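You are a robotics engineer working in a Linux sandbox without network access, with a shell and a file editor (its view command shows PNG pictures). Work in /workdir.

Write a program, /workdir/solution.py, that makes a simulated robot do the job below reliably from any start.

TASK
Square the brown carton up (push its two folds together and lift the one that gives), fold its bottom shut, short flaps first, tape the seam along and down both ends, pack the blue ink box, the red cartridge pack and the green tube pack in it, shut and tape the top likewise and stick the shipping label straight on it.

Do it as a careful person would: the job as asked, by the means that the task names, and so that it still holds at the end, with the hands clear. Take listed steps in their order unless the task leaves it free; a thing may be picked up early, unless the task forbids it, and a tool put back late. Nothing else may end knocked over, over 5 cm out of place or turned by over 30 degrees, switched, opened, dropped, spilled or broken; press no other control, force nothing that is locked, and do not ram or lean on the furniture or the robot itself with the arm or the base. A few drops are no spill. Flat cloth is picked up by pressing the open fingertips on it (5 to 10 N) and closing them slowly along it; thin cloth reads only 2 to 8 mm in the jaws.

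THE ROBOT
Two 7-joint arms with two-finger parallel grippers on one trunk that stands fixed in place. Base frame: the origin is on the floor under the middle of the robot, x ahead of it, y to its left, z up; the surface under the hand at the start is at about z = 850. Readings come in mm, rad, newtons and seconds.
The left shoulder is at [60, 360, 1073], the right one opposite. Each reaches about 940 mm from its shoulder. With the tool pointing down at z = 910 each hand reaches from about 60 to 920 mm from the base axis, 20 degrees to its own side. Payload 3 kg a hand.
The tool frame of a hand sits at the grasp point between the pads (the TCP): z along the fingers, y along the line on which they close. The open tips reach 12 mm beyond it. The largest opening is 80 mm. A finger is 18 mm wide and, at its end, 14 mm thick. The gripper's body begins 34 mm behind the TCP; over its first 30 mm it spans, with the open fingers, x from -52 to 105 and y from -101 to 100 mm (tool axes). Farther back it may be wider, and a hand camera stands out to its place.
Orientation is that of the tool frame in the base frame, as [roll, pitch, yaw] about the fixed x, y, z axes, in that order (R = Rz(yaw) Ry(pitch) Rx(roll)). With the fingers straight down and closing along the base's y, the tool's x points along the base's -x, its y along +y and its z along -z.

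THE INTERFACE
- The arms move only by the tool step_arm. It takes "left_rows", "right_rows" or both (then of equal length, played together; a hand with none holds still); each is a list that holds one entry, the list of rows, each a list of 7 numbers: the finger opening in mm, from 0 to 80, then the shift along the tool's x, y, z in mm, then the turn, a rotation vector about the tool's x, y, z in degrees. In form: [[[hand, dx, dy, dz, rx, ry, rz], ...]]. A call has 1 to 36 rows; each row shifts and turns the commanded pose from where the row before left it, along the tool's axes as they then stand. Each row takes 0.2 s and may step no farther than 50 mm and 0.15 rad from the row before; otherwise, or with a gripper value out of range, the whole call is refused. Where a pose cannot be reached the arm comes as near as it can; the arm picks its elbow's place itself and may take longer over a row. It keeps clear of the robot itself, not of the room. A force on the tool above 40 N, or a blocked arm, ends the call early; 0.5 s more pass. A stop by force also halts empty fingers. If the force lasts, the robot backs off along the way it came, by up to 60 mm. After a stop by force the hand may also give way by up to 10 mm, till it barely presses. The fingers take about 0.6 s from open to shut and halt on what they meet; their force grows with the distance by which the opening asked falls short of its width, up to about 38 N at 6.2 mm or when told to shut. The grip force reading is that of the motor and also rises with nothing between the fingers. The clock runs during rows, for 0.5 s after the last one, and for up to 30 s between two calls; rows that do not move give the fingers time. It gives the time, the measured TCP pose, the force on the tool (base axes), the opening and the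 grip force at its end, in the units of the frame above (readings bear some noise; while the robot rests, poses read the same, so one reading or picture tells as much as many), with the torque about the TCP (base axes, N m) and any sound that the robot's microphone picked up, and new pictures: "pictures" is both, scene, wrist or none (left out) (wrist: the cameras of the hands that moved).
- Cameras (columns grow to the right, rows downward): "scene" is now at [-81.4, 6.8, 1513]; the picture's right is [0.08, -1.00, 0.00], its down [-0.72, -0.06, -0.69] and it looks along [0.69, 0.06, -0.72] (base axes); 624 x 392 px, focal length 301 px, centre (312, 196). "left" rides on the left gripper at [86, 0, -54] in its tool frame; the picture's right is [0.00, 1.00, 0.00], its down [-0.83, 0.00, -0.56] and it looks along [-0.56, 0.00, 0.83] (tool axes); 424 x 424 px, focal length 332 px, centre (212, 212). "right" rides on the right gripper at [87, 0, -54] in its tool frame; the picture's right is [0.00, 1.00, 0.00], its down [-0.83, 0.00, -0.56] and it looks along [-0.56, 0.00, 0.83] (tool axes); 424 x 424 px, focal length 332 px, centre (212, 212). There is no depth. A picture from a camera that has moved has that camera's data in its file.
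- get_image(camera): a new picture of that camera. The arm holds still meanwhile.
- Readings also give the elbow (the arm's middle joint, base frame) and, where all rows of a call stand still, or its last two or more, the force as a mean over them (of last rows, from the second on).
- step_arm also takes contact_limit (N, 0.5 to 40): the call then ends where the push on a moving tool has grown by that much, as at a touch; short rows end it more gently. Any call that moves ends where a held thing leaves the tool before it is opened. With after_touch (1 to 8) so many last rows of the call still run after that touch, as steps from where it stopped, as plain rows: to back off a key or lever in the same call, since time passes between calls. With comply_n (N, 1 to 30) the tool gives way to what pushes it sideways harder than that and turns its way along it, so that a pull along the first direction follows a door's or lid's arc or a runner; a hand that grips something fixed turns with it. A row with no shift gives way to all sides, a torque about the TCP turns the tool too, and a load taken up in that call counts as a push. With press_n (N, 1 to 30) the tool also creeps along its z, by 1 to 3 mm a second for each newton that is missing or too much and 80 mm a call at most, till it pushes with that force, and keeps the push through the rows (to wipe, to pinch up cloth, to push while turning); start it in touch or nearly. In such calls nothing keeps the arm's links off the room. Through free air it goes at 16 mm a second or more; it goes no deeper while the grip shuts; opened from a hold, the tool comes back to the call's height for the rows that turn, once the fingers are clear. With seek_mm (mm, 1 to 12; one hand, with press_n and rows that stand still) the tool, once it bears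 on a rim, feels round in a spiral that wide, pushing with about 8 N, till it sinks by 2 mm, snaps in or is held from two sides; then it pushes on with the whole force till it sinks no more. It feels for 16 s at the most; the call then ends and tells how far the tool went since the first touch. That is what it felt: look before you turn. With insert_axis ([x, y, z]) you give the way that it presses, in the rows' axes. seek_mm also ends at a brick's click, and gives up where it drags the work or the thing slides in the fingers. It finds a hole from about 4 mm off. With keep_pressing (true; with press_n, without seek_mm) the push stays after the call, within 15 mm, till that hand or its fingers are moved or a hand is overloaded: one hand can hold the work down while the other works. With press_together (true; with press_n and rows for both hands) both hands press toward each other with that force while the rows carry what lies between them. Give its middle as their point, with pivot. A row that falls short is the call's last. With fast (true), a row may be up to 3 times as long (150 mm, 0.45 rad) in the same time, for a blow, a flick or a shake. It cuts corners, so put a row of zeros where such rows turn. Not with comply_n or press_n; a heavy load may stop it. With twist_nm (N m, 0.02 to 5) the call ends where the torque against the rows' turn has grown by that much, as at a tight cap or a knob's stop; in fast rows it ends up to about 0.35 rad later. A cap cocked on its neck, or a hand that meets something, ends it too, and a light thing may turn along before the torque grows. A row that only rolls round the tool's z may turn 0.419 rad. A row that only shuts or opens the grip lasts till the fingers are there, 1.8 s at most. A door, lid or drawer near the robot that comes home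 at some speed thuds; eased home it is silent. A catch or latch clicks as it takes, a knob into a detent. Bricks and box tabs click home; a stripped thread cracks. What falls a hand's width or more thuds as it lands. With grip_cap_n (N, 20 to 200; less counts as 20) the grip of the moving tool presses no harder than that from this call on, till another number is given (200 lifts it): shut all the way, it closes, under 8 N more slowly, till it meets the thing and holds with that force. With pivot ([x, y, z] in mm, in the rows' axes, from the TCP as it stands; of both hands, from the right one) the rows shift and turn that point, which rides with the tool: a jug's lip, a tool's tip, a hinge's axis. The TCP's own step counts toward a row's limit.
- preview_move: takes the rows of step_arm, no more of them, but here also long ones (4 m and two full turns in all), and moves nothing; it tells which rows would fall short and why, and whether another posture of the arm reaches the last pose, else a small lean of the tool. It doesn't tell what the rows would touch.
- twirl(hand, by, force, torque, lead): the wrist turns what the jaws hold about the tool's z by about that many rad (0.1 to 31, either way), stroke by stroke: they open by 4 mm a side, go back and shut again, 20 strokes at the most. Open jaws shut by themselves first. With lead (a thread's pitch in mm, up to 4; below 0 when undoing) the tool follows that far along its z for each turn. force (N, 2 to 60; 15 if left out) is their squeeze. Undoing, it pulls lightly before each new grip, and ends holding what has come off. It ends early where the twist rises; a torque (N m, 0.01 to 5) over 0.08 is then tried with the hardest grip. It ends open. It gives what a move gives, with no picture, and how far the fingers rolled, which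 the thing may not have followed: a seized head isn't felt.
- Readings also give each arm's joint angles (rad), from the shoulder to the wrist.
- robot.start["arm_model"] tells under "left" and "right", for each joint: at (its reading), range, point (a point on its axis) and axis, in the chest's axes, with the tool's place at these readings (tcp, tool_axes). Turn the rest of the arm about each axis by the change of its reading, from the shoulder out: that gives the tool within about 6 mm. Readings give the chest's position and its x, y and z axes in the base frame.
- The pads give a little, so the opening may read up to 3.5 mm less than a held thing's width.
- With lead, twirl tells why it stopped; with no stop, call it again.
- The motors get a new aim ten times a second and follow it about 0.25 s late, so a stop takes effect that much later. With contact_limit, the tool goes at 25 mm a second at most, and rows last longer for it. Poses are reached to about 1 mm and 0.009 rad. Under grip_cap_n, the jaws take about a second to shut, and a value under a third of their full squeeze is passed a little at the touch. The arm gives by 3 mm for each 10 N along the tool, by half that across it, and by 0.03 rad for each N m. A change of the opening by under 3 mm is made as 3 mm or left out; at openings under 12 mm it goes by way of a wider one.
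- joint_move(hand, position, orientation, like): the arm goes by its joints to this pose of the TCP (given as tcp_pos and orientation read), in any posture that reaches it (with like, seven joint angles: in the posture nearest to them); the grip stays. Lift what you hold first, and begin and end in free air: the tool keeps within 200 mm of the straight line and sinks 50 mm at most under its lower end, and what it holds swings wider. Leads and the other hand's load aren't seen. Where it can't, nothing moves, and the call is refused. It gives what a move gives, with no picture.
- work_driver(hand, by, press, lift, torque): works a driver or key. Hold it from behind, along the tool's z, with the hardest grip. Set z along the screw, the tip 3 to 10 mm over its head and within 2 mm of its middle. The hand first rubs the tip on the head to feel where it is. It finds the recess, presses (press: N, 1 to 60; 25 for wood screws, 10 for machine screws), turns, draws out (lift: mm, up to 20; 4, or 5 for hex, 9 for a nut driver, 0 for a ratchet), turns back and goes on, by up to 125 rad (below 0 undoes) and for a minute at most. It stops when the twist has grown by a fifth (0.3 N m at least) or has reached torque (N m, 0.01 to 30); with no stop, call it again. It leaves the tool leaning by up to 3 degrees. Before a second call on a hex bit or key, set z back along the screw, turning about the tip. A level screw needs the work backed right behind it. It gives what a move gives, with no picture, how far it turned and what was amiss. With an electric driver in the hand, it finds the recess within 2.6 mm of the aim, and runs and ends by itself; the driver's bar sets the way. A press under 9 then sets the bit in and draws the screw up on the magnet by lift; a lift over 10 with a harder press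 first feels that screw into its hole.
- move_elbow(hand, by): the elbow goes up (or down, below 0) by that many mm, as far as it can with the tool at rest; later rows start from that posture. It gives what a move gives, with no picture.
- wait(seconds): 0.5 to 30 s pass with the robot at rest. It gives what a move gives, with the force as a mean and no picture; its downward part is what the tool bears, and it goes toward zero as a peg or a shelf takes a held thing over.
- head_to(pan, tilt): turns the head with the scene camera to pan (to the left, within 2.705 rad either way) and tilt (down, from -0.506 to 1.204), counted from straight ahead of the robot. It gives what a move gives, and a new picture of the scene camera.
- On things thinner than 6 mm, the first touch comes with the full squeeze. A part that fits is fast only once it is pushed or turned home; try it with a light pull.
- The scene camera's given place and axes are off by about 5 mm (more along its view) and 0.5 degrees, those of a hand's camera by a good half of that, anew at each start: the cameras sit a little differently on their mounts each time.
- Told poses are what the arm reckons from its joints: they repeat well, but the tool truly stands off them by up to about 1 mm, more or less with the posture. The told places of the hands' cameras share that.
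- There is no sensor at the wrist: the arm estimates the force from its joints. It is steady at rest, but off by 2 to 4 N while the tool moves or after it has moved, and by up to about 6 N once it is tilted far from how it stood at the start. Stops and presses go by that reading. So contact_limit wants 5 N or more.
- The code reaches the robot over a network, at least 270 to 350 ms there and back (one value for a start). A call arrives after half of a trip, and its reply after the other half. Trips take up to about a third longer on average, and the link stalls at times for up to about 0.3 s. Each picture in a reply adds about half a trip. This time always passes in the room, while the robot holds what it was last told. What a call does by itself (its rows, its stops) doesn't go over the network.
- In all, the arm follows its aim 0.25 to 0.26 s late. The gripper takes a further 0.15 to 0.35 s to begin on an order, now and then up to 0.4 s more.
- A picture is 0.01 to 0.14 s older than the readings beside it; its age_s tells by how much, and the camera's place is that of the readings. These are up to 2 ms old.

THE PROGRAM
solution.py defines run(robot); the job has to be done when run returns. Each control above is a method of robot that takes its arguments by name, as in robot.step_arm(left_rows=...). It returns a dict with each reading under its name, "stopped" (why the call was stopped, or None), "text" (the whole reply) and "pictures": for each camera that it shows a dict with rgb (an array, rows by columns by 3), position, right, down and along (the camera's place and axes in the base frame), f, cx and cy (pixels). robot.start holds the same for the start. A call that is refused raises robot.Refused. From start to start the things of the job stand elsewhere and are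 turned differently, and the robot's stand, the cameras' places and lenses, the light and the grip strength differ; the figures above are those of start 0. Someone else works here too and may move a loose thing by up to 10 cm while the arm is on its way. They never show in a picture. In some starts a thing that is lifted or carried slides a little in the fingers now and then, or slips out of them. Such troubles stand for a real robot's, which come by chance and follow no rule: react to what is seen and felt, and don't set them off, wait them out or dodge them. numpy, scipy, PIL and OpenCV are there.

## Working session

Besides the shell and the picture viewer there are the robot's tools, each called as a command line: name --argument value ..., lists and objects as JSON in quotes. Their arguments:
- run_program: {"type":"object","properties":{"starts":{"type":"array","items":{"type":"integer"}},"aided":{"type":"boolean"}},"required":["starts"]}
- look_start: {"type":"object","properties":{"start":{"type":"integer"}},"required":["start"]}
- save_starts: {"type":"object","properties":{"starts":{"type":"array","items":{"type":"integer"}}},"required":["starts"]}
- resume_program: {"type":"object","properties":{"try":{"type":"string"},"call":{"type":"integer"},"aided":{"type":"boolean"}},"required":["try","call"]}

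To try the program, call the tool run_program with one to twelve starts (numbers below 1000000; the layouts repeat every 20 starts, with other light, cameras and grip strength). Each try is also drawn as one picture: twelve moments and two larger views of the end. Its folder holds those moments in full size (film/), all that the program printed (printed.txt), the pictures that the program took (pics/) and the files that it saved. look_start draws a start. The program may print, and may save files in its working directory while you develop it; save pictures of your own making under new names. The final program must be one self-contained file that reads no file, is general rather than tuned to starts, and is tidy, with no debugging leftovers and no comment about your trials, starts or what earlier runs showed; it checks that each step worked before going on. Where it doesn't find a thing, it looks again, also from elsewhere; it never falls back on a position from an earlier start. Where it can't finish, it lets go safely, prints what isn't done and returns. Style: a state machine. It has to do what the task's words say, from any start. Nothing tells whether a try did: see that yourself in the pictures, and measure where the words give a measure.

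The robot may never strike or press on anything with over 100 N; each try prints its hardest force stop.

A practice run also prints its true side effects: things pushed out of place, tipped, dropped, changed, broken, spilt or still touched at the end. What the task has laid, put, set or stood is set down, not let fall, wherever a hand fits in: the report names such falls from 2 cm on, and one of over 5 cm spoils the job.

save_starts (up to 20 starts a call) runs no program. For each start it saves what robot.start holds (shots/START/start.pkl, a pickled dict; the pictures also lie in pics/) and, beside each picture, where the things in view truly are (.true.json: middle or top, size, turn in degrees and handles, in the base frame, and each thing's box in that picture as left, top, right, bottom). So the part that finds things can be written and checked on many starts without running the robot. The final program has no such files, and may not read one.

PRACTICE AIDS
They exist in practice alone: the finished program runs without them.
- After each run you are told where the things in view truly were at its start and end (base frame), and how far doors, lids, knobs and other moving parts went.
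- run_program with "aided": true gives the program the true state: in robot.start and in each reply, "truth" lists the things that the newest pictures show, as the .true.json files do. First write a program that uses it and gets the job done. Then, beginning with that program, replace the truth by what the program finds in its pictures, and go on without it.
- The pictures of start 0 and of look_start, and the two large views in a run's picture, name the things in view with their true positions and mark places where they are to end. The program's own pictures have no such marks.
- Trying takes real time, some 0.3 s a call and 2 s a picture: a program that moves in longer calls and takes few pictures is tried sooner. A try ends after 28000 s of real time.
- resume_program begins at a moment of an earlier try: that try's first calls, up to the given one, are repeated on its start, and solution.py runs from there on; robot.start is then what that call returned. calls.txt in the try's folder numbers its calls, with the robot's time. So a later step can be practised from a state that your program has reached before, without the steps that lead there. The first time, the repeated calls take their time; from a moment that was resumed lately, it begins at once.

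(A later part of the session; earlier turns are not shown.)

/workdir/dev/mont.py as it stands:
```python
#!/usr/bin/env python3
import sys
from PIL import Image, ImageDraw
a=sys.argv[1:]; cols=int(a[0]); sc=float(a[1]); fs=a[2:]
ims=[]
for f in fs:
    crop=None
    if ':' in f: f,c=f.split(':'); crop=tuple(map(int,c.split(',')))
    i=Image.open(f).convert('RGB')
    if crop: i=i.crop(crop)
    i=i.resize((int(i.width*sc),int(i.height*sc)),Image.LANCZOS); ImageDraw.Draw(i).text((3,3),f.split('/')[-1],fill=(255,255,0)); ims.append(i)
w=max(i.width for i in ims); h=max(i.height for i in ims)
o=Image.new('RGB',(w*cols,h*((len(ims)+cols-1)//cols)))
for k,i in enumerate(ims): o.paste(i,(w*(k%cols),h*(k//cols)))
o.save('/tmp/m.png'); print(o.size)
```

run_program --starts '[60,63,56,57,50,44,55,58,53]' --aided true

```text
start 60: the program ran to its end; ended at 1020 s after 403 calls; force stops 0; side effects: none; picture: runs/085_start60/film.png
truly, at the start (base frame, mm): brown carton middle [608.0, 75.0, 852.0], turned -49.0 degrees; blue ink box middle [320.0, 234.0, 872.0], turned 150.0 degrees; brown carton inside top [573.0, 44.0, 928.0], turned -49.0 degrees; red cartridge pack middle [424.0, 131.0, 867.0], turned 59.0 degrees; green tube pack middle [477.0, 273.0, 863.0], turned -42.0 degrees; shipping label middle [925.0, -390.0, 925.0], turned -16.0 degrees; brown carton back bottom flap middle [639.0, -98.0, 861.0], turned to 0.0 degrees (shut 90.0, open 0.0); brown carton left top flap middle [651.0, 159.0, 858.0], turned to 0.0 degrees (shut 90.0, open 0.0); brown carton left wall middle [585.0, 102.0, 858.0], turned to 2.0 degrees (shut 90.0, open 0.0); brown carton front top flap middle [677.0, 136.0, 852.0], turned to 0.0 degrees (shut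 90.0, open 0.0); brown carton front bottom flap middle [540.0, 15.0, 852.0], turned to 0.0 degrees (shut 90.0, open 0.0); brown carton back wall middle [708.0, -37.0, 861.0], turned to 178.0 degrees (shut 90.0, open 0.0); brown carton left bottom flap middle [520.0, 44.0, 858.0], turned to 0.0 degrees (shut 90.0, open 0.0); red tape gun middle [837.0, -170.0, 879.0], turned 54.0 degrees; brown carton back top flap middle [776.0, 23.0, 861.0], turned to 0.0 degrees (shut 90.0, open 0.0); carton leaflet middle [922.0, 191.0, 983.0], turned -40.0 degrees
truly, at the end (base frame, mm): brown carton middle [582.0, 86.0, 905.0], turned -8.0 degrees; shipping label middle [562.0, -18.0, 960.0], turned -97.0 degrees
truly, parts that move: brown carton back bottom flap turns from 90 (shut) to 0 (open) degrees: 0 at the start, 0 to 90.3 on the way, 90 at the end; brown carton left top flap turns from 90 (shut) to 0 (open) degrees: 0 at the start, -3.3 to 102.2 on the way, 89.8 at the end; brown carton left wall turns from 90 (shut) to 0 (open) degrees: 2 at the start, 2 to 126.7 on the way, 90.2 at the end; brown carton front top flap turns from 90 (shut) to 0 (open) degrees: 0 at the start, -70.1 to 90.3 on the way, 90.1 at the end; brown carton front bottom flap turns from 90 (shut) to 0 (open) degrees: 0 at the start, 0 to 90.3 on the way, 90 at the end; brown carton back wall turns from 90 (shut) to 0 (open) degrees: 178 at the start, 53.3 to 178 on the way, 89.8 at the end; brown carton left bottom flap turns from 90 (shut) to 0 (open) degrees: 0 at the start, 0 to 90.2 on the way, 89.7 at the end; brown carton back top flap turns from 90 (shut) to 0 (open) degrees: 0 at the start, -70.6 to 90.3 on the way, 89.8 at the end
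The job is done.

start 63: the program ran to its end; ended at 958 s after 382 calls; force stops 0; side effects: none; picture: runs/085_start63/film.png
truly, at the start (base frame, mm): brown carton middle [550.0, 25.0, 852.0], turned -90.0 degrees; blue ink box middle [702.0, 375.0, 872.0], turned -84.0 degrees; brown carton inside top [503.0, 25.0, 928.0], turned -90.0 degrees; red cartridge pack middle [567.0, 374.0, 867.0], turned -171.0 degrees; green tube pack middle [716.0, 210.0, 863.0], turned -144.0 degrees; shipping label middle [575.0, -490.0, 925.0], turned -90.0 degrees; brown carton back top flap middle [641.0, -125.0, 861.0], turned to 0.0 degrees (shut 90.0, open 0.0); brown carton back wall middle [550.0, -125.0, 861.0], turned to 178.0 degrees (shut 90.0, open 0.0); red tape gun middle [569.0, -351.0, 879.0], turned 10.0 degrees; brown carton front top flap middle [641.0, 25.0, 852.0], turned to 0.0 degrees (shut 90.0, open 0.0); brown carton back bottom flap middle [459.0, -125.0, 861.0], turned to 0.0 degrees (shut 90.0, open 0.0); brown carton left top flap middle [637.0, 60.0, 858.0], turned to 0.0 degrees (shut 90.0, open 0.0); carton leaflet middle [919.0, -20.0, 983.0], turned -90.0 degrees; brown carton left wall middle [550.0, 60.0, 858.0], turned to 2.0 degrees (shut 90.0, open 0.0); brown carton front bottom flap middle [459.0, 25.0, 852.0], turned to 0.0 degrees (shut 90.0, open 0.0); brown carton left bottom flap middle [463.0, 60.0, 858.0], turned to 0.0 degrees (shut 90.0, open 0.0)
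truly, at the end (base frame, mm): brown carton middle [578.0, 86.0, 905.0], turned -8.0 degrees; shipping label middle [562.0, -14.0, 960.0], turned -98.0 degrees; label feeder middle [601.0, -490.0, 887.0], turned -90.0 degrees; red tape gun middle [568.0, -350.0, 879.0], turned 11.0 degrees
truly, parts that move: brown carton back top flap turns from 90 (shut) to 0 (open) degrees: 0 at the start, -69.9 to 90.3 on the way, 89.9 at the end; brown carton back wall turns from 90 (shut) to 0 (open) degrees: 178 at the start, 53.1 to 178 on the way, 91.3 at the end; brown carton front top flap turns from 90 (shut) to 0 (open) degrees: 0 at the start, -71 to 90.3 on the way, 90 at the end; brown carton back bottom flap turns from 90 (shut) to 0 (open) degrees: 0 at the start, 0 to 90.1 on the way, 90 at the end; brown carton left top flap turns from 90 (shut) to 0 (open) degrees: 0 at the start, -4.2 to 101 on the way, 89.7 at the end; brown carton left wall turns from 90 (shut) to 0 (open) degrees: 2 at the start, 2 to 126.9 on the way, 88.7 at the end; brown carton front bottom flap turns from 90 (shut) to 0 (open) degrees: 0 at the start, 0 to 90 on the way, 90 at the end; brown carton left bottom flap turns from 90 (shut) to 0 (open) degrees: 0 at the start, 0 to 89.8 on the way, 89.7 at the end
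The job is done.

start 56: the program ran to its end; ended at 834 s after 339 calls; force stops 0; side effects: none; picture: runs/085_start56/film.png
truly, at the start (base frame, mm): blue ink box middle [495.0, 309.0, 872.0], turned -2.0 degrees; brown carton inside top [306.0, 47.0, 928.0], turned -75.0 degrees; red cartridge pack middle [590.0, 172.0, 867.0], turned 165.0 degrees; green tube pack middle [642.0, 327.0, 863.0], turned 53.0 degrees; shipping label middle [420.0, -525.0, 925.0], turned -112.0 degrees; carton leaflet middle [779.0, -44.0, 983.0], turned -95.0 degrees; red tape gun middle [465.0, -322.0, 879.0], turned 4.0 degrees; brown carton back top flap middle [479.0, -60.0, 861.0], turned to 0.0 degrees (shut 90.0, open 0.0); brown carton left top flap middle [426.0, 117.0, 858.0], turned to 0.0 degrees (shut 90.0, open 0.0); brown carton front top flap middle [440.0, 84.0, 852.0], turned to 0.0 degrees (shut 90.0, open 0.0); brown carton back wall middle [391.0, -84.0, 861.0], turned to 178.0 degrees (shut 90.0, open 0.0); brown carton left wall middle [342.0, 94.0, 858.0], turned to 2.0 degrees (shut 90.0, open 0.0)
truly, at the end (base frame, mm): brown carton middle [531.0, -101.0, 854.0], turned 1.0 degrees; red cartridge pack middle [518.0, 130.0, 867.0], turned 175.0 degrees; green tube pack middle [642.0, 327.0, 863.0], turned 53.0 degrees; shipping label middle [420.0, -525.0, 925.0], turned -112.0 degrees; label feeder middle [444.0, -534.0, 887.0], turned -112.0 degrees; red tape gun middle [470.0, -322.0, 879.0], turned 4.0 degrees; brown carton back bottom flap middle [535.0, -160.0, 967.0], turned to 89.7 degrees (shut 90.0, open 0.0); brown carton back wall middle [534.0, -108.0, 1008.0], turned to 91.2 degrees (shut 90.0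, open 0.0); brown carton left wall middle [420.0, -107.0, 931.0], turned to 88.8 degrees (shut 90.0, open 0.0); brown carton front bottom flap middle [532.0, -156.0, 890.0], turned to 89.9 degrees (shut 90.0, open 0.0)
truly, parts that move: brown carton back top flap turns from 90 (shut) to 0 (open) degrees: 0 at the start, -71.3 to 20.9 on the way, 20.4 at the end; brown carton left top flap turns from 90 (shut) to 0 (open) degrees: 0 at the start, -3.8 to 0 on the way, -1.4 at the end; brown carton front top flap turns from 90 (shut) to 0 (open) degrees: 0 at the start, -70.5 to 1.2 on the way, -6 at the end; brown carton back wall turns from 90 (shut) to 0 (open) degrees: 178 at the start, 53.7 to 178 on the way, 91.2 at the end; brown carton left wall turns from 90 (shut) to 0 (open) degrees: 2 at the start, 2 to 126.3 on the way, 88.8 at the end; brown carton left bottom flap turns from 90 (shut) to 0 (open) degrees: 0 at the start, 0 to 90 on the way, 89.7 at the end; brown carton front bottom flap turns from 90 (shut) to 0 (open) degrees: 0 at the start, 0 to 90.3 on the way, 89.9 at the end; brown carton back bottom flap turns from 90 (shut) to 0 (open) degrees: 0 at the start, 0 to 90.3 on the way, 89.7 at the end
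Could not yet pack the red cartridge pack: stopped in row 8 (left hand): the force on the tool changed by as much as was asked; the commanded pose now lies on the row's line, as far along as the tool got.
Could not yet pack the red cartridge pack: stopped in row 16 (left hand): the force on the tool changed by as much as was asked; the commanded pose now lies on the row's line, as far along as the tool got.
Could not yet pack the red cartridge pack: stopped in row 17 (left hand): the force on the tool changed by as much as was asked; the commanded pose now lies on the row's line, as far along as the tool got.
Could not yet pack the red cartridge pack: stopped in row 17 (left hand): the force on the tool changed by as much as was asked; the commanded pose now lies on the row's line, as far along as the tool got.
Could not yet pack the red cartridge pack: stopped in row 17 (left hand): the force on the tool changed by as much as was asked; the commanded pose now lies on the row's line, as far along as the tool got.
Could not yet pack the red cartridge pack: stopped in row 17 (left hand): the force on the tool changed by as much as was asked; the commanded pose now lies on the row's line, as far along as the tool got.
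Could not yet pack the red cartridge pack: stopped in row 17 (left hand): the force on the tool changed by as much as was asked; the commanded pose now lies on the row's line, as far along as the tool got.
Not done: pack the red cartridge pack, pack the green tube pack, shut and tape its top, stick the label on.

start 57: the program ran to its end; ended at 1066 s after 436 calls; force stops 0; side effects: none; picture: runs/085_start57/film.png
truly, at the start (base frame, mm): blue ink box middle [341.0, 212.0, 872.0], turned -86.0 degrees; brown carton inside top [350.0, 18.0, 928.0], turned -100.0 degrees; red cartridge pack middle [438.0, 224.0, 867.0], turned -15.0 degrees; green tube pack middle [584.0, 219.0, 863.0], turned -6.0 degrees; shipping label middle [556.0, -546.0, 925.0], turned -91.0 degrees; carton leaflet middle [818.0, -46.0, 983.0], turned -90.0 degrees; red tape gun middle [582.0, -391.0, 879.0], turned 4.0 degrees; brown carton back top flap middle [461.0, -154.0, 861.0], turned to 0.0 degrees (shut 90.0, open 0.0); brown carton left top flap middle [489.0, 30.0, 858.0], turned to 0.0 degrees (shut 90.0, open 0.0); brown carton left wall middle [403.0, 44.0, 858.0], turned to 2.0 degrees (shut 90.0, open 0.0); brown carton back wall middle [371.0, -138.0, 861.0], turned to 178.0 degrees (shut 90.0, open 0.0)
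truly, at the end (base frame, mm): brown carton middle [513.0, 147.0, 905.0], turned -4.0 degrees; shipping label middle [503.0, 43.0, 960.0], turned -93.0 degrees; label feeder middle [582.0, -546.0, 887.0], turned -91.0 degrees; red tape gun middle [584.0, -391.0, 879.0], turned 4.0 degrees; brown carton front top flap middle [511.0, 108.0, 958.0], turned to 90.1 degrees (shut 90.0, open 0.0); brown carton left top flap middle [436.0, 75.0, 954.0], turned to 89.7 degrees (shut 90.0, open 0.0)
truly, parts that move: brown carton back top flap turns from 90 (shut) to 0 (open) degrees: 0 at the start, -70.6 to 90.3 on the way, 89.9 at the end; brown carton left top flap turns from 90 (shut) to 0 (open) degrees: 0 at the start, -3.8 to 101.3 on the way, 89.7 at the end; brown carton left wall turns from 90 (shut) to 0 (open) degrees: 2 at the start, 2 to 126.5 on the way, 89.5 at the end; brown carton back wall turns from 90 (shut) to 0 (open) degrees: 178 at the start, 53.5 to 178 on the way, 90.5 at the end; brown carton left bottom flap turns from 90 (shut) to 0 (open) degrees: 0 at the start, 0 to 90 on the way, 89.7 at the end; brown carton back bottom flap turns from 90 (shut) to 0 (open) degrees: 0 at the start, 0 to 90.3 on the way, 89.8 at the end; brown carton front bottom flap turns from 90 (shut) to 0 (open) degrees: 0 at the start, 0 to 90.2 on the way, 90 at the end; brown carton front top flap turns from 90 (shut) to 0 (open) degrees: 0 at the start, -70.3 to 90.3 on the way, 90.1 at the end
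Could not yet pack the blue ink box: stopped in row 10 (left hand): the force on the tool changed by as much as was asked; the commanded pose now lies on the row's line, as far along as the tool got.
Could not yet pack the blue ink box: stopped in row 10 (left hand): the force on the tool changed by as much as was asked; the commanded pose now lies on the row's line, as far along as the tool got.
Could not yet pack the blue ink box: stopped in row 9 (left hand): the force on the tool changed by as much as was asked; the commanded pose now lies on the row's line, as far along as the tool got.
Could not yet pack the green tube pack: stopped in row 5 (left hand): the held thing left the tool; the commanded pose is now the measured one.
The job is done.

start 50: the program ran to its end; ended at 1291 s after 518 calls; force stops 0; side effects: none; picture: runs/085_start50/film.png
truly, at the start (base frame, mm): brown carton middle [468.0, 0.0, 852.0], turned -80.0 degrees; blue ink box middle [298.0, 229.0, 872.0], turned 102.0 degrees; brown carton inside top [421.0, -7.0, 928.0], turned -80.0 degrees; red cartridge pack middle [496.0, 329.0, 867.0], turned 7.0 degrees; green tube pack middle [588.0, 198.0, 863.0], turned 129.0 degrees; shipping label middle [568.0, -522.0, 925.0], turned -115.0 degrees; brown carton back top flap middle [583.0, -132.0, 861.0], turned to 0.0 degrees (shut 90.0, open 0.0); carton leaflet middle [781.0, -20.0, 983.0], turned -91.0 degrees; brown carton back wall middle [492.0, -147.0, 861.0], turned to 178.0 degrees (shut 90.0, open 0.0); red tape gun middle [456.0, -350.0, 879.0], turned 5.0 degrees; brown carton front top flap middle [558.0, 16.0, 852.0], turned to 0.0 degrees (shut 90.0, open 0.0); brown carton left top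 flap middle [548.0, 50.0, 858.0], turned to 0.0 degrees (shut 90.0, open 0.0); brown carton back bottom flap middle [402.0, -163.0, 861.0], turned to 0.0 degrees (shut 90.0, open 0.0); brown carton left wall middle [462.0, 35.0, 858.0], turned to 2.0 degrees (shut 90.0, open 0.0); brown carton left bottom flap middle [376.0, 21.0, 858.0], turned to 0.0 degrees (shut 90.0, open 0.0); brown carton front bottom flap middle [378.0, -15.0, 852.0], turned to 0.0 degrees (shut 90.0, open 0.0)
truly, at the end (base frame, mm): brown carton middle [459.0, 188.0, 905.0], turned 0.0 degrees; shipping label middle [455.0, 83.0, 960.0], turned -89.0 degrees; red tape gun middle [456.0, -346.0, 879.0], turned 7.0 degrees; brown carton front top flap middle [459.0, 149.0, 958.0], turned to 90.2 degrees (shut 90.0, open 0.0); label feeder middle [592.0, -533.0, 887.0], turned -115.0 degrees; brown carton left top flap middle [387.0, 112.0, 954.0], turned to 89.9 degrees (shut 90.0, open 0.0); brown carton right top flap middle [534.0, 109.0, 954.0], turned to 89.9 degrees (shut 90.0, open 0.0); brown carton back top flap middle [462.0, 72.0, 958.0], turned to 90.0 degrees (shut 90.0, open 0.0); brown carton left wall middle [349.0, 111.0, 905.0], turned to 88.5 degrees (shut 90.0, open 0.0)
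truly, parts that move: brown carton back top flap turns from 90 (shut) to 0 (open) degrees: 0 at the start, -70.8 to 90.3 on the way, 90 at the end; brown carton back wall turns from 90 (shut) to 0 (open) degrees: 178 at the start, 53.1 to 178 on the way, 91.5 at the end; brown carton front top flap turns from 90 (shut) to 0 (open) degrees: 0 at the start, -70.1 to 90.3 on the way, 90.2 at the end; brown carton left top flap turns from 90 (shut) to 0 (open) degrees: 0 at the start, -3.9 to 102.9 on the way, 89.9 at the end; brown carton back bottom flap turns from 90 (shut) to 0 (open) degrees: 0 at the start, 0 to 90.3 on the way, 90 at the end; brown carton left wall turns from 90 (shut) to 0 (open) degrees: 2 at the start, 2 to 126.9 on the way, 88.5 at the end; brown carton left bottom flap turns from 90 (shut) to 0 (open) degrees: 0 at the start, 0 to 90 on the way, 89.7 at the end; brown carton front bottom flap turns from 90 (shut) to 0 (open) degrees: 0 at the start, 0 to 90.3 on the way, 90 at the end
Could not yet pack the blue ink box: the blue ink box is not in the fingers.
Could not yet shut and tape its top: stopped in row 7 (right hand): the held thing left the tool; the commanded pose is now the measured one.
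Could not yet shut and tape its top: the seam is not taped.
Could not yet shut and tape its top: stopped in row 6 (right hand): the held thing left the tool; the commanded pose is now the measured one.
Could not yet shut and tape its top: the seam is not taped.
The job is done.

start 44: the program ran to its end; ended at 1661 s after 623 calls; force stops 0; side effects: none; picture: runs/085_start44/film.png
truly, at the start (base frame, mm): brown carton middle [562.0, 28.0, 852.0], turned -38.0 degrees; blue ink box middle [341.0, 117.0, 872.0], turned -22.0 degrees; brown carton inside top [533.0, -9.0, 928.0], turned -38.0 degrees; red cartridge pack middle [451.0, 256.0, 867.0], turned -59.0 degrees; green tube pack middle [631.0, 236.0, 863.0], turned 105.0 degrees; shipping label middle [956.0, -352.0, 925.0], turned -58.0 degrees; brown carton back bottom flap middle [623.0, -137.0, 861.0], turned to 0.0 degrees (shut 90.0, open 0.0); brown carton front bottom flap middle [505.0, -44.0, 852.0], turned to 0.0 degrees (shut 90.0, open 0.0); brown carton left bottom flap middle [480.0, -19.0, 858.0], turned to 0.0 degrees (shut 90.0, open 0.0); brown carton back wall middle [680.0, -65.0, 861.0], turned to 178.0 degrees (shut 90.0, open 0.0); brown carton left top flap middle [589.0, 118.0, 858.0], turned to 0.0 degrees (shut 90.0, open 0.0); brown carton left wall middle [534.0, 50.0, 858.0], turned to 2.0 degrees (shut 90.0, open 0.0); brown carton front top flap middle [619.0, 100.0, 852.0], turned to 0.0 degrees (shut 90.0, open 0.0); brown carton back top flap middle [736.0, 7.0, 861.0], turned to 0.0 degrees (shut 90.0, open 0.0); carton leaflet middle [940.0, 198.0, 983.0], turned -45.0 degrees
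truly, at the end (base frame, mm): brown carton middle [583.0, 86.0, 905.0], turned -8.0 degrees; shipping label middle [565.0, -13.0, 960.0], turned -97.0 degrees
truly, parts that move: brown carton back bottom flap turns from 90 (shut) to 0 (open) degrees: 0 at the start, 0 to 90.3 on the way, 90 at the end; brown carton front bottom flap turns from 90 (shut) to 0 (open) degrees: 0 at the start, 0 to 90.3 on the way, 90 at the end; brown carton left bottom flap turns from 90 (shut) to 0 (open) degrees: 0 at the start, 0 to 90 on the way, 89.7 at the end; brown carton back wall turns from 90 (shut) to 0 (open) degrees: 178 at the start, 53.3 to 178 on the way, 90 at the end; brown carton left top flap turns from 90 (shut) to 0 (open) degrees: 0 at the start, -2.2 to 103.1 on the way, 89.8 at the end; brown carton left wall turns from 90 (shut) to 0 (open) degrees: 2 at the start, 2 to 126.7 on the way, 90 at the end; brown carton front top flap turns from 90 (shut) to 0 (open) degrees: 0 at the start, -71.3 to 90.3 on the way, 90.1 at the end; brown carton back top flap turns from 90 (shut) to 0 (open) degrees: 0 at the start, -70.9 to 90.3 on the way, 89.9 at the end
Could not yet pack the green tube pack: the green tube pack is not in the fingers.
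Could not yet shut and tape its top: dropped.
Could not yet shut and tape its top: the tape gun did not lie ready.
Could not yet shut and tape its top: stopped in row 4 (right hand): the force on the tool changed by as much as was asked; the commanded pose now lies on the row's line, as far along as the tool got.
Could not yet shut and tape its top: the tape gun did not lie ready.
Could not yet shut and tape its top: the tape gun did not lie ready.
Could not yet shut and tape its top: the seam is not taped.
The job is done.

start 55: the program ran to its end; ended at 1232 s after 485 calls; force stops 0; side effects: none; picture: runs/085_start55/film.png
truly, at the start (base frame, mm): blue ink box middle [419.0, 240.0, 872.0], turned -113.0 degrees; brown carton inside top [374.0, -101.0, 928.0], turned -50.0 degrees; red cartridge pack middle [651.0, 135.0, 867.0], turned 63.0 degrees; green tube pack middle [621.0, 267.0, 863.0], turned 6.0 degrees; shipping label middle [494.0, -608.0, 925.0], turned -109.0 degrees; red tape gun middle [536.0, -375.0, 879.0], turned 21.0 degrees; brown carton right bottom flap middle [461.0, -268.0, 854.0], turned to -0.0 degrees (shut 90.0, open 0.0); brown carton right wall middle [529.0, -212.0, 854.0], turned to 2.0 degrees (shut 90.0, open 0.0); brown carton back bottom flap middle [436.0, -244.0, 861.0], turned to 0.0 degrees (shut 90.0, open 0.0); brown carton back wall middle [506.0, -185.0, 861.0], turned to 178.0 degrees (shut 90.0, open 0.0); label feeder middle [518.0, -617.0, 887.0], turned -109.0 degrees; brown carton right top flap middle [596.0, -156.0, 854.0], turned to -0.0 degrees (shut 90.0, open 0.0); brown carton back top flap middle [576.0, -127.0, 861.0], turned to 0.0 degrees (shut 90.0, open 0.0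); carton leaflet middle [816.0, -165.0, 983.0], turned -91.0 degrees; brown carton left top flap middle [454.0, 13.0, 858.0], turned to 0.0 degrees (shut 90.0, open 0.0); brown carton front top flap middle [480.0, -12.0, 852.0], turned to 0.0 degrees (shut 90.0, open 0.0)
truly, at the end (base frame, mm): brown carton middle [531.0, 166.0, 905.0], turned 0.0 degrees; shipping label middle [525.0, 61.0, 960.0], turned -90.0 degrees; red tape gun middle [539.0, -373.0, 879.0], turned 22.0 degrees; label feeder middle [518.0, -617.0, 887.0], turned -109.0 degrees; brown carton front top flap middle [531.0, 128.0, 958.0], turned to 90.2 degrees (shut 90.0, open 0.0); brown carton left top flap middle [458.0, 89.0, 954.0], turned to 89.8 degrees (shut 90.0, open 0.0)
truly, parts that move: brown carton right bottom flap turns from 90 (shut) to 0 (open) degrees: -0 at the start, -0 to 101.5 on the way, 89.7 at the end; brown carton right wall turns from 90 (shut) to 0 (open) degrees: 2 at the start, 2 to 126.8 on the way, 90 at the end; brown carton back bottom flap turns from 90 (shut) to 0 (open) degrees: 0 at the start, 0 to 90.3 on the way, 90 at the end; brown carton back wall turns from 90 (shut) to 0 (open) degrees: 178 at the start, 53.2 to 178 on the way, 90 at the end; brown carton right top flap turns from 90 (shut) to 0 (open) degrees: -0 at the start, -0 to 90 on the way, 89.8 at the end; brown carton back top flap turns from 90 (shut) to 0 (open) degrees: 0 at the start, -70.9 to 90.3 on the way, 90.1 at the end; brown carton left top flap turns from 90 (shut) to 0 (open) degrees: 0 at the start, -2.7 to 102.9 on the way, 89.8 at the end; brown carton front top flap turns from 90 (shut) to 0 (open) degrees: 0 at the start, -71 to 90.3 on the way, 90.2 at the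 end
Could not yet shut and tape its bottom: dropped.
Could not yet shut and tape its bottom: the tape gun did not lie ready.
Could not yet shut and tape its bottom: the seam is not taped.
The job is done.

start 58: the program ran to its end; ended at 1324 s after 482 calls; force stops 0; side effects: none; picture: runs/085_start58/film.png
truly, at the start (base frame, mm): brown carton middle [467.0, 3.0, 852.0], turned -107.0 degrees; blue ink box middle [388.0, 279.0, 872.0], turned -93.0 degrees; brown carton inside top [422.0, 17.0, 928.0], turned -107.0 degrees; red cartridge pack middle [558.0, 190.0, 867.0], turned 5.0 degrees; green tube pack middle [664.0, 303.0, 863.0], turned 66.0 degrees; shipping label middle [571.0, -568.0, 925.0], turned -100.0 degrees; brown carton back top flap middle [511.0, -167.0, 861.0], turned to 0.0 degrees (shut 90.0, open 0.0); brown carton back wall middle [423.0, -140.0, 861.0], turned to 178.0 degrees (shut 90.0, open 0.0); brown carton front top flap middle [555.0, -24.0, 852.0], turned to 0.0 degrees (shut 90.0, open 0.0); brown carton left top flap middle [561.0, 11.0, 858.0], turned to 0.0 degrees (shut 90.0, open 0.0); brown carton left wall middle [477.0, 36.0, 858.0], turned to 2.0 degrees (shut 90.0, open 0.0); brown carton back bottom flap middle [336.0, -114.0, 861.0], turned to 0.0 degrees (shut 90.0, open 0.0); red tape gun middle [593.0, -380.0, 879.0], turned -13.0 degrees; brown carton front bottom flap middle [380.0, 30.0, 852.0], turned to 0.0 degrees (shut 90.0, open 0.0); brown carton left bottom flap middle [394.0, 62.0, 858.0], turned to 0.0 degrees (shut 90.0, open 0.0); carton leaflet middle [845.0, -17.0, 983.0], turned -95.0 degrees
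truly, at the end (base frame, mm): brown carton middle [510.0, 147.0, 905.0], turned -4.0 degrees; blue ink box middle [581.0, 68.0, 879.0], turned -93.0 degrees; green tube pack middle [509.0, 66.0, 900.0], turned 89.0 degrees; shipping label middle [571.0, -568.0, 925.0], turned -100.0 degrees; label feeder middle [597.0, -573.0, 887.0], turned -100.0 degrees; brown carton front top flap middle [508.0, 117.0, 981.0], turned to 52.5 degrees (shut 90.0, open 0.0); brown carton left top flap middle [434.0, 76.0, 955.0], turned to 88.5 degrees (shut 90.0, open 0.0)
truly, parts that move: brown carton back top flap turns from 90 (shut) to 0 (open) degrees: 0 at the start, -71.5 to 90.3 on the way, 52.5 at the end; brown carton back wall turns from 90 (shut) to 0 (open) degrees: 178 at the start, 53.1 to 178 on the way, 91.9 at the end; brown carton front top flap turns from 90 (shut) to 0 (open) degrees: 0 at the start, -71 to 90.3 on the way, 52.5 at the end; brown carton left top flap turns from 90 (shut) to 0 (open) degrees: 0 at the start, -3.1 to 102.3 on the way, 88.5 at the end; brown carton left wall turns from 90 (shut) to 0 (open) degrees: 2 at the start, 2 to 126.9 on the way, 88.1 at the end; brown carton back bottom flap turns from 90 (shut) to 0 (open) degrees: 0 at the start, 0 to 90.3 on the way, 90 at the end; brown carton front bottom flap turns from 90 (shut) to 0 (open) degrees: 0 at the start, 0 to 90.3 on the way, 90 at the end; brown carton left bottom flap turns from 90 (shut) to 0 (open) degrees: 0 at the start, 0 to 90 on the way, 89.7 at the end
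Could not yet shut and tape its bottom: the carton does not show clearly.
Could not yet shut and tape its top: dropped.
Could not yet shut and tape its top: the tape gun did not lie ready.
Could not yet shut and tape its top: the carton does not show clearly.
Could not yet shut and tape its top: the tape gun did not lie ready.
Could not yet shut and tape its top: the tape gun did not lie ready.
Could not yet shut and tape its top: the tape gun did not lie ready.
Could not yet shut and tape its top: the seam is not taped.
Not done: shut and tape its top, stick the label on, put the tape gun back.

start 53: the program ran to its end; ended at 1231 s after 468 calls; force stops 0; side effects: none; picture: runs/085_start53/film.png
truly, at the start (base frame, mm): brown carton middle [650.0, 25.0, 852.0], turned -90.0 degrees; blue ink box middle [526.0, 370.0, 872.0], turned 14.0 degrees; brown carton inside top [603.0, 25.0, 928.0], turned -90.0 degrees; red cartridge pack middle [803.0, 310.0, 867.0], turned 101.0 degrees; green tube pack middle [790.0, 178.0, 863.0], turned 12.0 degrees; shipping label middle [675.0, -490.0, 925.0], turned -90.0 degrees; brown carton right bottom flap middle [563.0, -160.0, 854.0], turned to -0.0 degrees (shut 90.0, open 0.0); red tape gun middle [669.0, -351.0, 879.0], turned 10.0 degrees; brown carton right wall middle [650.0, -160.0, 854.0], turned to 2.0 degrees (shut 90.0, open 0.0); brown carton back bottom flap middle [559.0, -125.0, 861.0], turned to 0.0 degrees (shut 90.0, open 0.0); brown carton back wall middle [650.0, -125.0, 861.0], turned to 178.0 degrees (shut 90.0, open 0.0); brown carton back top flap middle [741.0, -125.0, 861.0], turned to 0.0 degrees (shut 90.0, open 0.0); label feeder middle [701.0, -490.0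, 887.0], turned -90.0 degrees; brown carton left wall middle [650.0, 60.0, 858.0], turned to 2.0 degrees (shut 90.0, open 0.0); brown carton left bottom flap middle [563.0, 60.0, 858.0], turned to 0.0 degrees (shut 90.0, open 0.0); brown carton front bottom flap middle [559.0, 25.0, 852.0], turned to 0.0 degrees (shut 90.0, open 0.0)
truly, at the end (base frame, mm): brown carton middle [579.0, 85.0, 905.0], turned -7.0 degrees; shipping label middle [561.0, -15.0, 960.0], turned -98.0 degrees; label feeder middle [701.0, -490.0, 887.0], turned -90.0 degrees; red tape gun middle [669.0, -349.0, 879.0], turned 12.0 degrees
truly, parts that move: brown carton right bottom flap turns from 90 (shut) to 0 (open) degrees: -0 at the start, -0 to 100.4 on the way, 89.7 at the end; brown carton right wall turns from 90 (shut) to 0 (open) degrees: 2 at the start, 2 to 126.7 on the way, 88.8 at the end; brown carton back bottom flap turns from 90 (shut) to 0 (open) degrees: 0 at the start, 0 to 90.3 on the way, 90 at the end; brown carton back wall turns from 90 (shut) to 0 (open) degrees: 178 at the start, 53.3 to 178 on the way, 91.2 at the end; brown carton back top flap turns from 90 (shut) to 0 (open) degrees: 0 at the start, -70.8 to 90.3 on the way, 89.9 at the end; brown carton left wall turns from 90 (shut) to 0 (open) degrees: 2 at the start, 2 to 126.7 on the way, 88.8 at the end; brown carton left bottom flap turns from 90 (shut) to 0 (open) degrees: 0 at the start, 0 to 90 on the way, 89.7 at the end; brown carton front bottom flap turns from 90 (shut) to 0 (open) degrees: 0 at the start, 0 to 90.2 on the way, 90 at the end
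Could not yet shut and tape its bottom: dropped.
Could not yet shut and tape its bottom: the tape gun did not lie ready.
Could not yet shut and tape its bottom: the tape gun did not lie ready.
The job is done.
```

```bash
cd /workdir; for s in 56; do awk '/^TURN_OVER/{c=1} c' runs/085_start$s/log.txt | grep -v -E " q | r\[.*F|as far as the arm can" | sed 's/  */ /g' | cut -c1-150 | head -75; done
```

```text
TURN_OVER #118 t307
 #121 sight carton [498. 53.4 -6.8] err [1. 2.4 0.4] fit [78 89] 51 bbf=90 fbf=90 bw=91 rbf=90 lbf=90 rw=89 lw=89 btf=1 ftf=1 
 place_for_packing [470. -50. -20.] 2.4s
 #127 m l[ 517.1 76.5 1149.4] F[ 0.5 -1.4 -0.4] g80.1 e1389
 #129 m l[ 419.5 429.8 1199.7] F[-0.6 -0.5 0.6] g80.1 e1379
SPREAD_FLAPS #130 t342
 #133 sight carton [472.8 -47.8 -20.2] err [ 0.8 2.2 -0.3] fit [97 97] 0.0 ftf=1 bw=91 lw=89 bbf=90 rw=89 fbf=90 
 #139 sight carton [471.7 -47.4 -19.4] err [0.7 1.1 0.7] fit [98 97] -34 btf=-34 ftf=-34 bw=91 rw=89 lw=89 bbf=90 fbf=90 
 #140 m l[ 541.3 139.9 1150.2] F[-0.6 -1.2 -0.8] g80.1 e1396
 #142 m l[ 419.6 430.5 1199.8] F[ 0.7 -1.2 0.5] g80.1 e1380
TAKE_PACK #143 t368
 #144 m l[447.5 303.3 995.3] F[-1.3 -0.5 -0.6] g80.1 e1395
 #145 sight blue ink box [493.3 309.4 -2.4] err [-1.7 0.4 -0.4] fit [85] 0.0 
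 #146 m l[482.2 309.8 934.1] F[-0.6 -0.4 0.1] g66.1 e1383
 #147 m l[482.1 309.8 934. ] F[-0.7 -0.3 0.1] g66.1 e1383
 #148 m l[483.2 310.2 888.9] F[ 0. -1. 0.4] g66.1 e1373
 #149 m l[483.2 310.2 889.1] F[-0.2 -0.9 0.6] g43.0 e1373
 #150 m l[ 482.5 309.2 1118.5] F[-0.6 -0.9 -1.4] g43.0 e1398
STOW_PACK #150 t383
 #152 sight carton [473.6 -48.8 -19.7] err [ 2.6 -0.3 0.4] fit [97] -34 btf=-34 bw=91 ftf=-34 rw=89 lw=89 bbf=90 rbf=90 
 #155 m l[ 493.1 -42.7 1109. ] F[-1. 1.6 -1.7] g43.0 e1377
 #156 m l[ 493.1 -42.8 1109.1] F[-1. 1.5 -1.6] g43.0 e1377
 #157 m l[493.5 -42.8 930.7] F[-1.5 1.1 -2.1] g43.0 e1340
 #158 m l[493.6 -43.2 906.6] F[-1.5 1.1 -2.3] g43.0 e1331
 #159 m l[493.5 -43.3 906.7] F[-1.6 1.3 -1. ] g54.2 e1331
 #160 m l[463. -32.7 935.2] F[-0.5 1.1 1. ] g54.2 e1315
 #161 m l[463.1 -32.7 935.1] F[-0.6 1. 0.9] g0.0 e1315
 #162 m l[479. -37.6 896.4] F[-1.1 1.1 2.4] g0.0 e1319
 #163 m l[478.6 -38.1 897.2] F[-1.8 1.6 4.5] g19.6 e1319
 #164 m l[478.7 -38.5 898.9] F[-1.5 1. 4. ] g34.6 e1319
 #165 m l[478.6 -38.6 899.3] F[-1. 0.6 0.4] g49.7 e1319
 #166 m l[478.7 -38.5 899.6] F[-0.6 0.3 0.4] g64.8 e1319
 #167 m l[478.7 -38.7 899.5] F[-0.8 0.5 2.4] g79.4 e1319
 #168 m l[ 477.9 -38. 1111.1] F[-1.6 0.4 0.2] g79.8 e1366
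LOOK_INSIDE #168 t426
 #169 m l[ 477.9 -37.8 1110.7] F[-1.6 0.3 0.4] g79.8 e1366
TAKE_PACK #170 t428
 #171 m l[546.5 174.3 995.8] F[-0.8 -0.5 0.1] g79.8 e1391
 #172 sight red cartridge pack [586.3 173.1 -15.1] err [-3.7 1.1 -0.1] fit [79] 0.0 
 #173 m l[576. 175.9 925. ] F[-1.7 -0.7 1. ] g76.6 e1330
 #174 m l[576. 175.9 925.1] F[-1.7 -0.6 1.1] g76.6 e1330
 #175 T stopped in row 8 (left hand): the force on the tool changed by as much as was asked; the commanded pose now lies on the row's line, as far alo
 #175 m l[577. 175.7 897.9] F[-0.4 -1.8 2.1] g76.6 e1320
TROUBLE take_pack stopped in row 8 (left hand): the force on the tool changed by as much as was asked; the commanded pose now lies on the row's line, 
 S ftf=-34 fbf=90 rbf=90 lbf=90 rw=89 lw=89 bbf=90 ltf=-2 bw=91 
AGAIN stopped in row 8 (left hand): the force on the tool changed by as much as was asked; the commanded pose now lies on the row's line, as far along
RECOVER #176 t441
 #178 m l[ 576.5 175.8 1149.3] F[-1. -1.3 0.6] g76.6 e1360
 #179 m l[ 419.5 429.9 1199.8] F[ 0.5 -0.5 0.5] g76.6 e1379
LOOK_INSIDE #181 t449
 #182 m l[ 477.4 -36.5 1110.3] F[-1.7 0.6 0.1] g79.8 e1367
TAKE_PACK #183 t459
 #184 m l[467.1 124.2 996.9] F[1. 1.6 4.6] g79.4 e1397
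 #185 sight red cartridge pack [515.2 129.7 -4.1] err [-2.8 0.7 -0.1] fit [82] 0.0 
 #186 m l[503.7 130.4 922.7] F[-1.2 -1.6 0.7] g76.6 e1355
 #187 m l[503.7 130.4 922.6] F[-1.1 -1.6 0.8] g76.6 e1355
 #188 m l[503.3 130.1 878.8] F[-0.2 -1.3 1.3] g76.6 e1342
 #189 m l[503.3 130.1 879.1] F[ 0.2 -1.3 1.4] g53.9 e1342
 #190 m l[ 503.9 129.9 1109.3] F[-1.1 -0.5 -0.6] g53.9 e1382
STOW_PACK #190 t477
 #194 sight carton [537.3 -7.8 -9.1] err [10.8 39.2 -0.4] fit [97] -34 btf=-32 bw=91 ltf=-1 bbf=90 lbf=90 rbf=90 lw=89 ftf=-31 fbf=90 
 #197 m l[ 539.4 4.4 1109.4] F[-1.3 1.6 -1.6] g53.9 e1353
 #198 m l[ 539.4 4.4 1109.4] F[-1.3 1.5 -1.6] g53.9 e1353
 #199 T stopped in row 16 (left hand): the force on the tool changed by as much as was asked; the commanded pose now lies on the row's line, as far al
 #199 m l[ 539.6 4.9 1040.4] F[-0.8 -0.7 0.6] g53.9 e1346
TROUBLE stow_pack stopped in row 16 (left hand): the force on the tool changed by as much as was asked; the commanded pose now lies on the row's line,
 S bw=91 btf=-20 bbf=90 rbf=90 rw=89 lbf=90 lw=89 ltf=-1 fbf=90 
AGAIN stopped in row 16 (left hand): the force on the tool changed by as much as was asked; the commanded pose now lies on the row's line, as far alon
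RECOVER #200 t497
 #202 m l[ 539.1 5.6 1110.6] F[-0.5 0.6 -1. ] g53.9 e1354
 #203 m l[502.7 130.4 903.7] F[-0.1 -1.2 0.1] g53.9 e1350
 #204 m l[503.7 130.5 882.2] F[-0.7 -1. -0.3] g53.9 e1343
 #205 m l[503.7 130.5 882.4] F[-0.7 -1. 0.5] g64.0 e1343
 #206 m l[ 504.7 130.8 1149.7] F[ 0.7 -0.6 0.4] g64.0 e1384
 #207 m l[ 419.6 429.5 1200.4] F[-0.8 -2. 1. ] g64.0 e1380
```

```bash
cd /workdir; ls runs/085_start56/c1[7-9]*.png runs/085_start56/c2[0-3]*.png | xargs -n1 basename | tr '\n' ' '; d=runs/085_start56; python3 dev/mont.py 3 1 $d/c172l.png $d/c176s.png $d/c181s.png $d/c183l.png $d/c185l.png $d/c192r.png $d/c194r.png $d/c200s.png $d/c209s.png
```

```text
c170l.png c172l.png c176s.png c181s.png c183l.png c185l.png c192r.png c194r.png c200s.png c209s.png c211l.png c213l.png c220r.png c222r.png c228s.png c237s.png c239l.png (1872, 1272)
```

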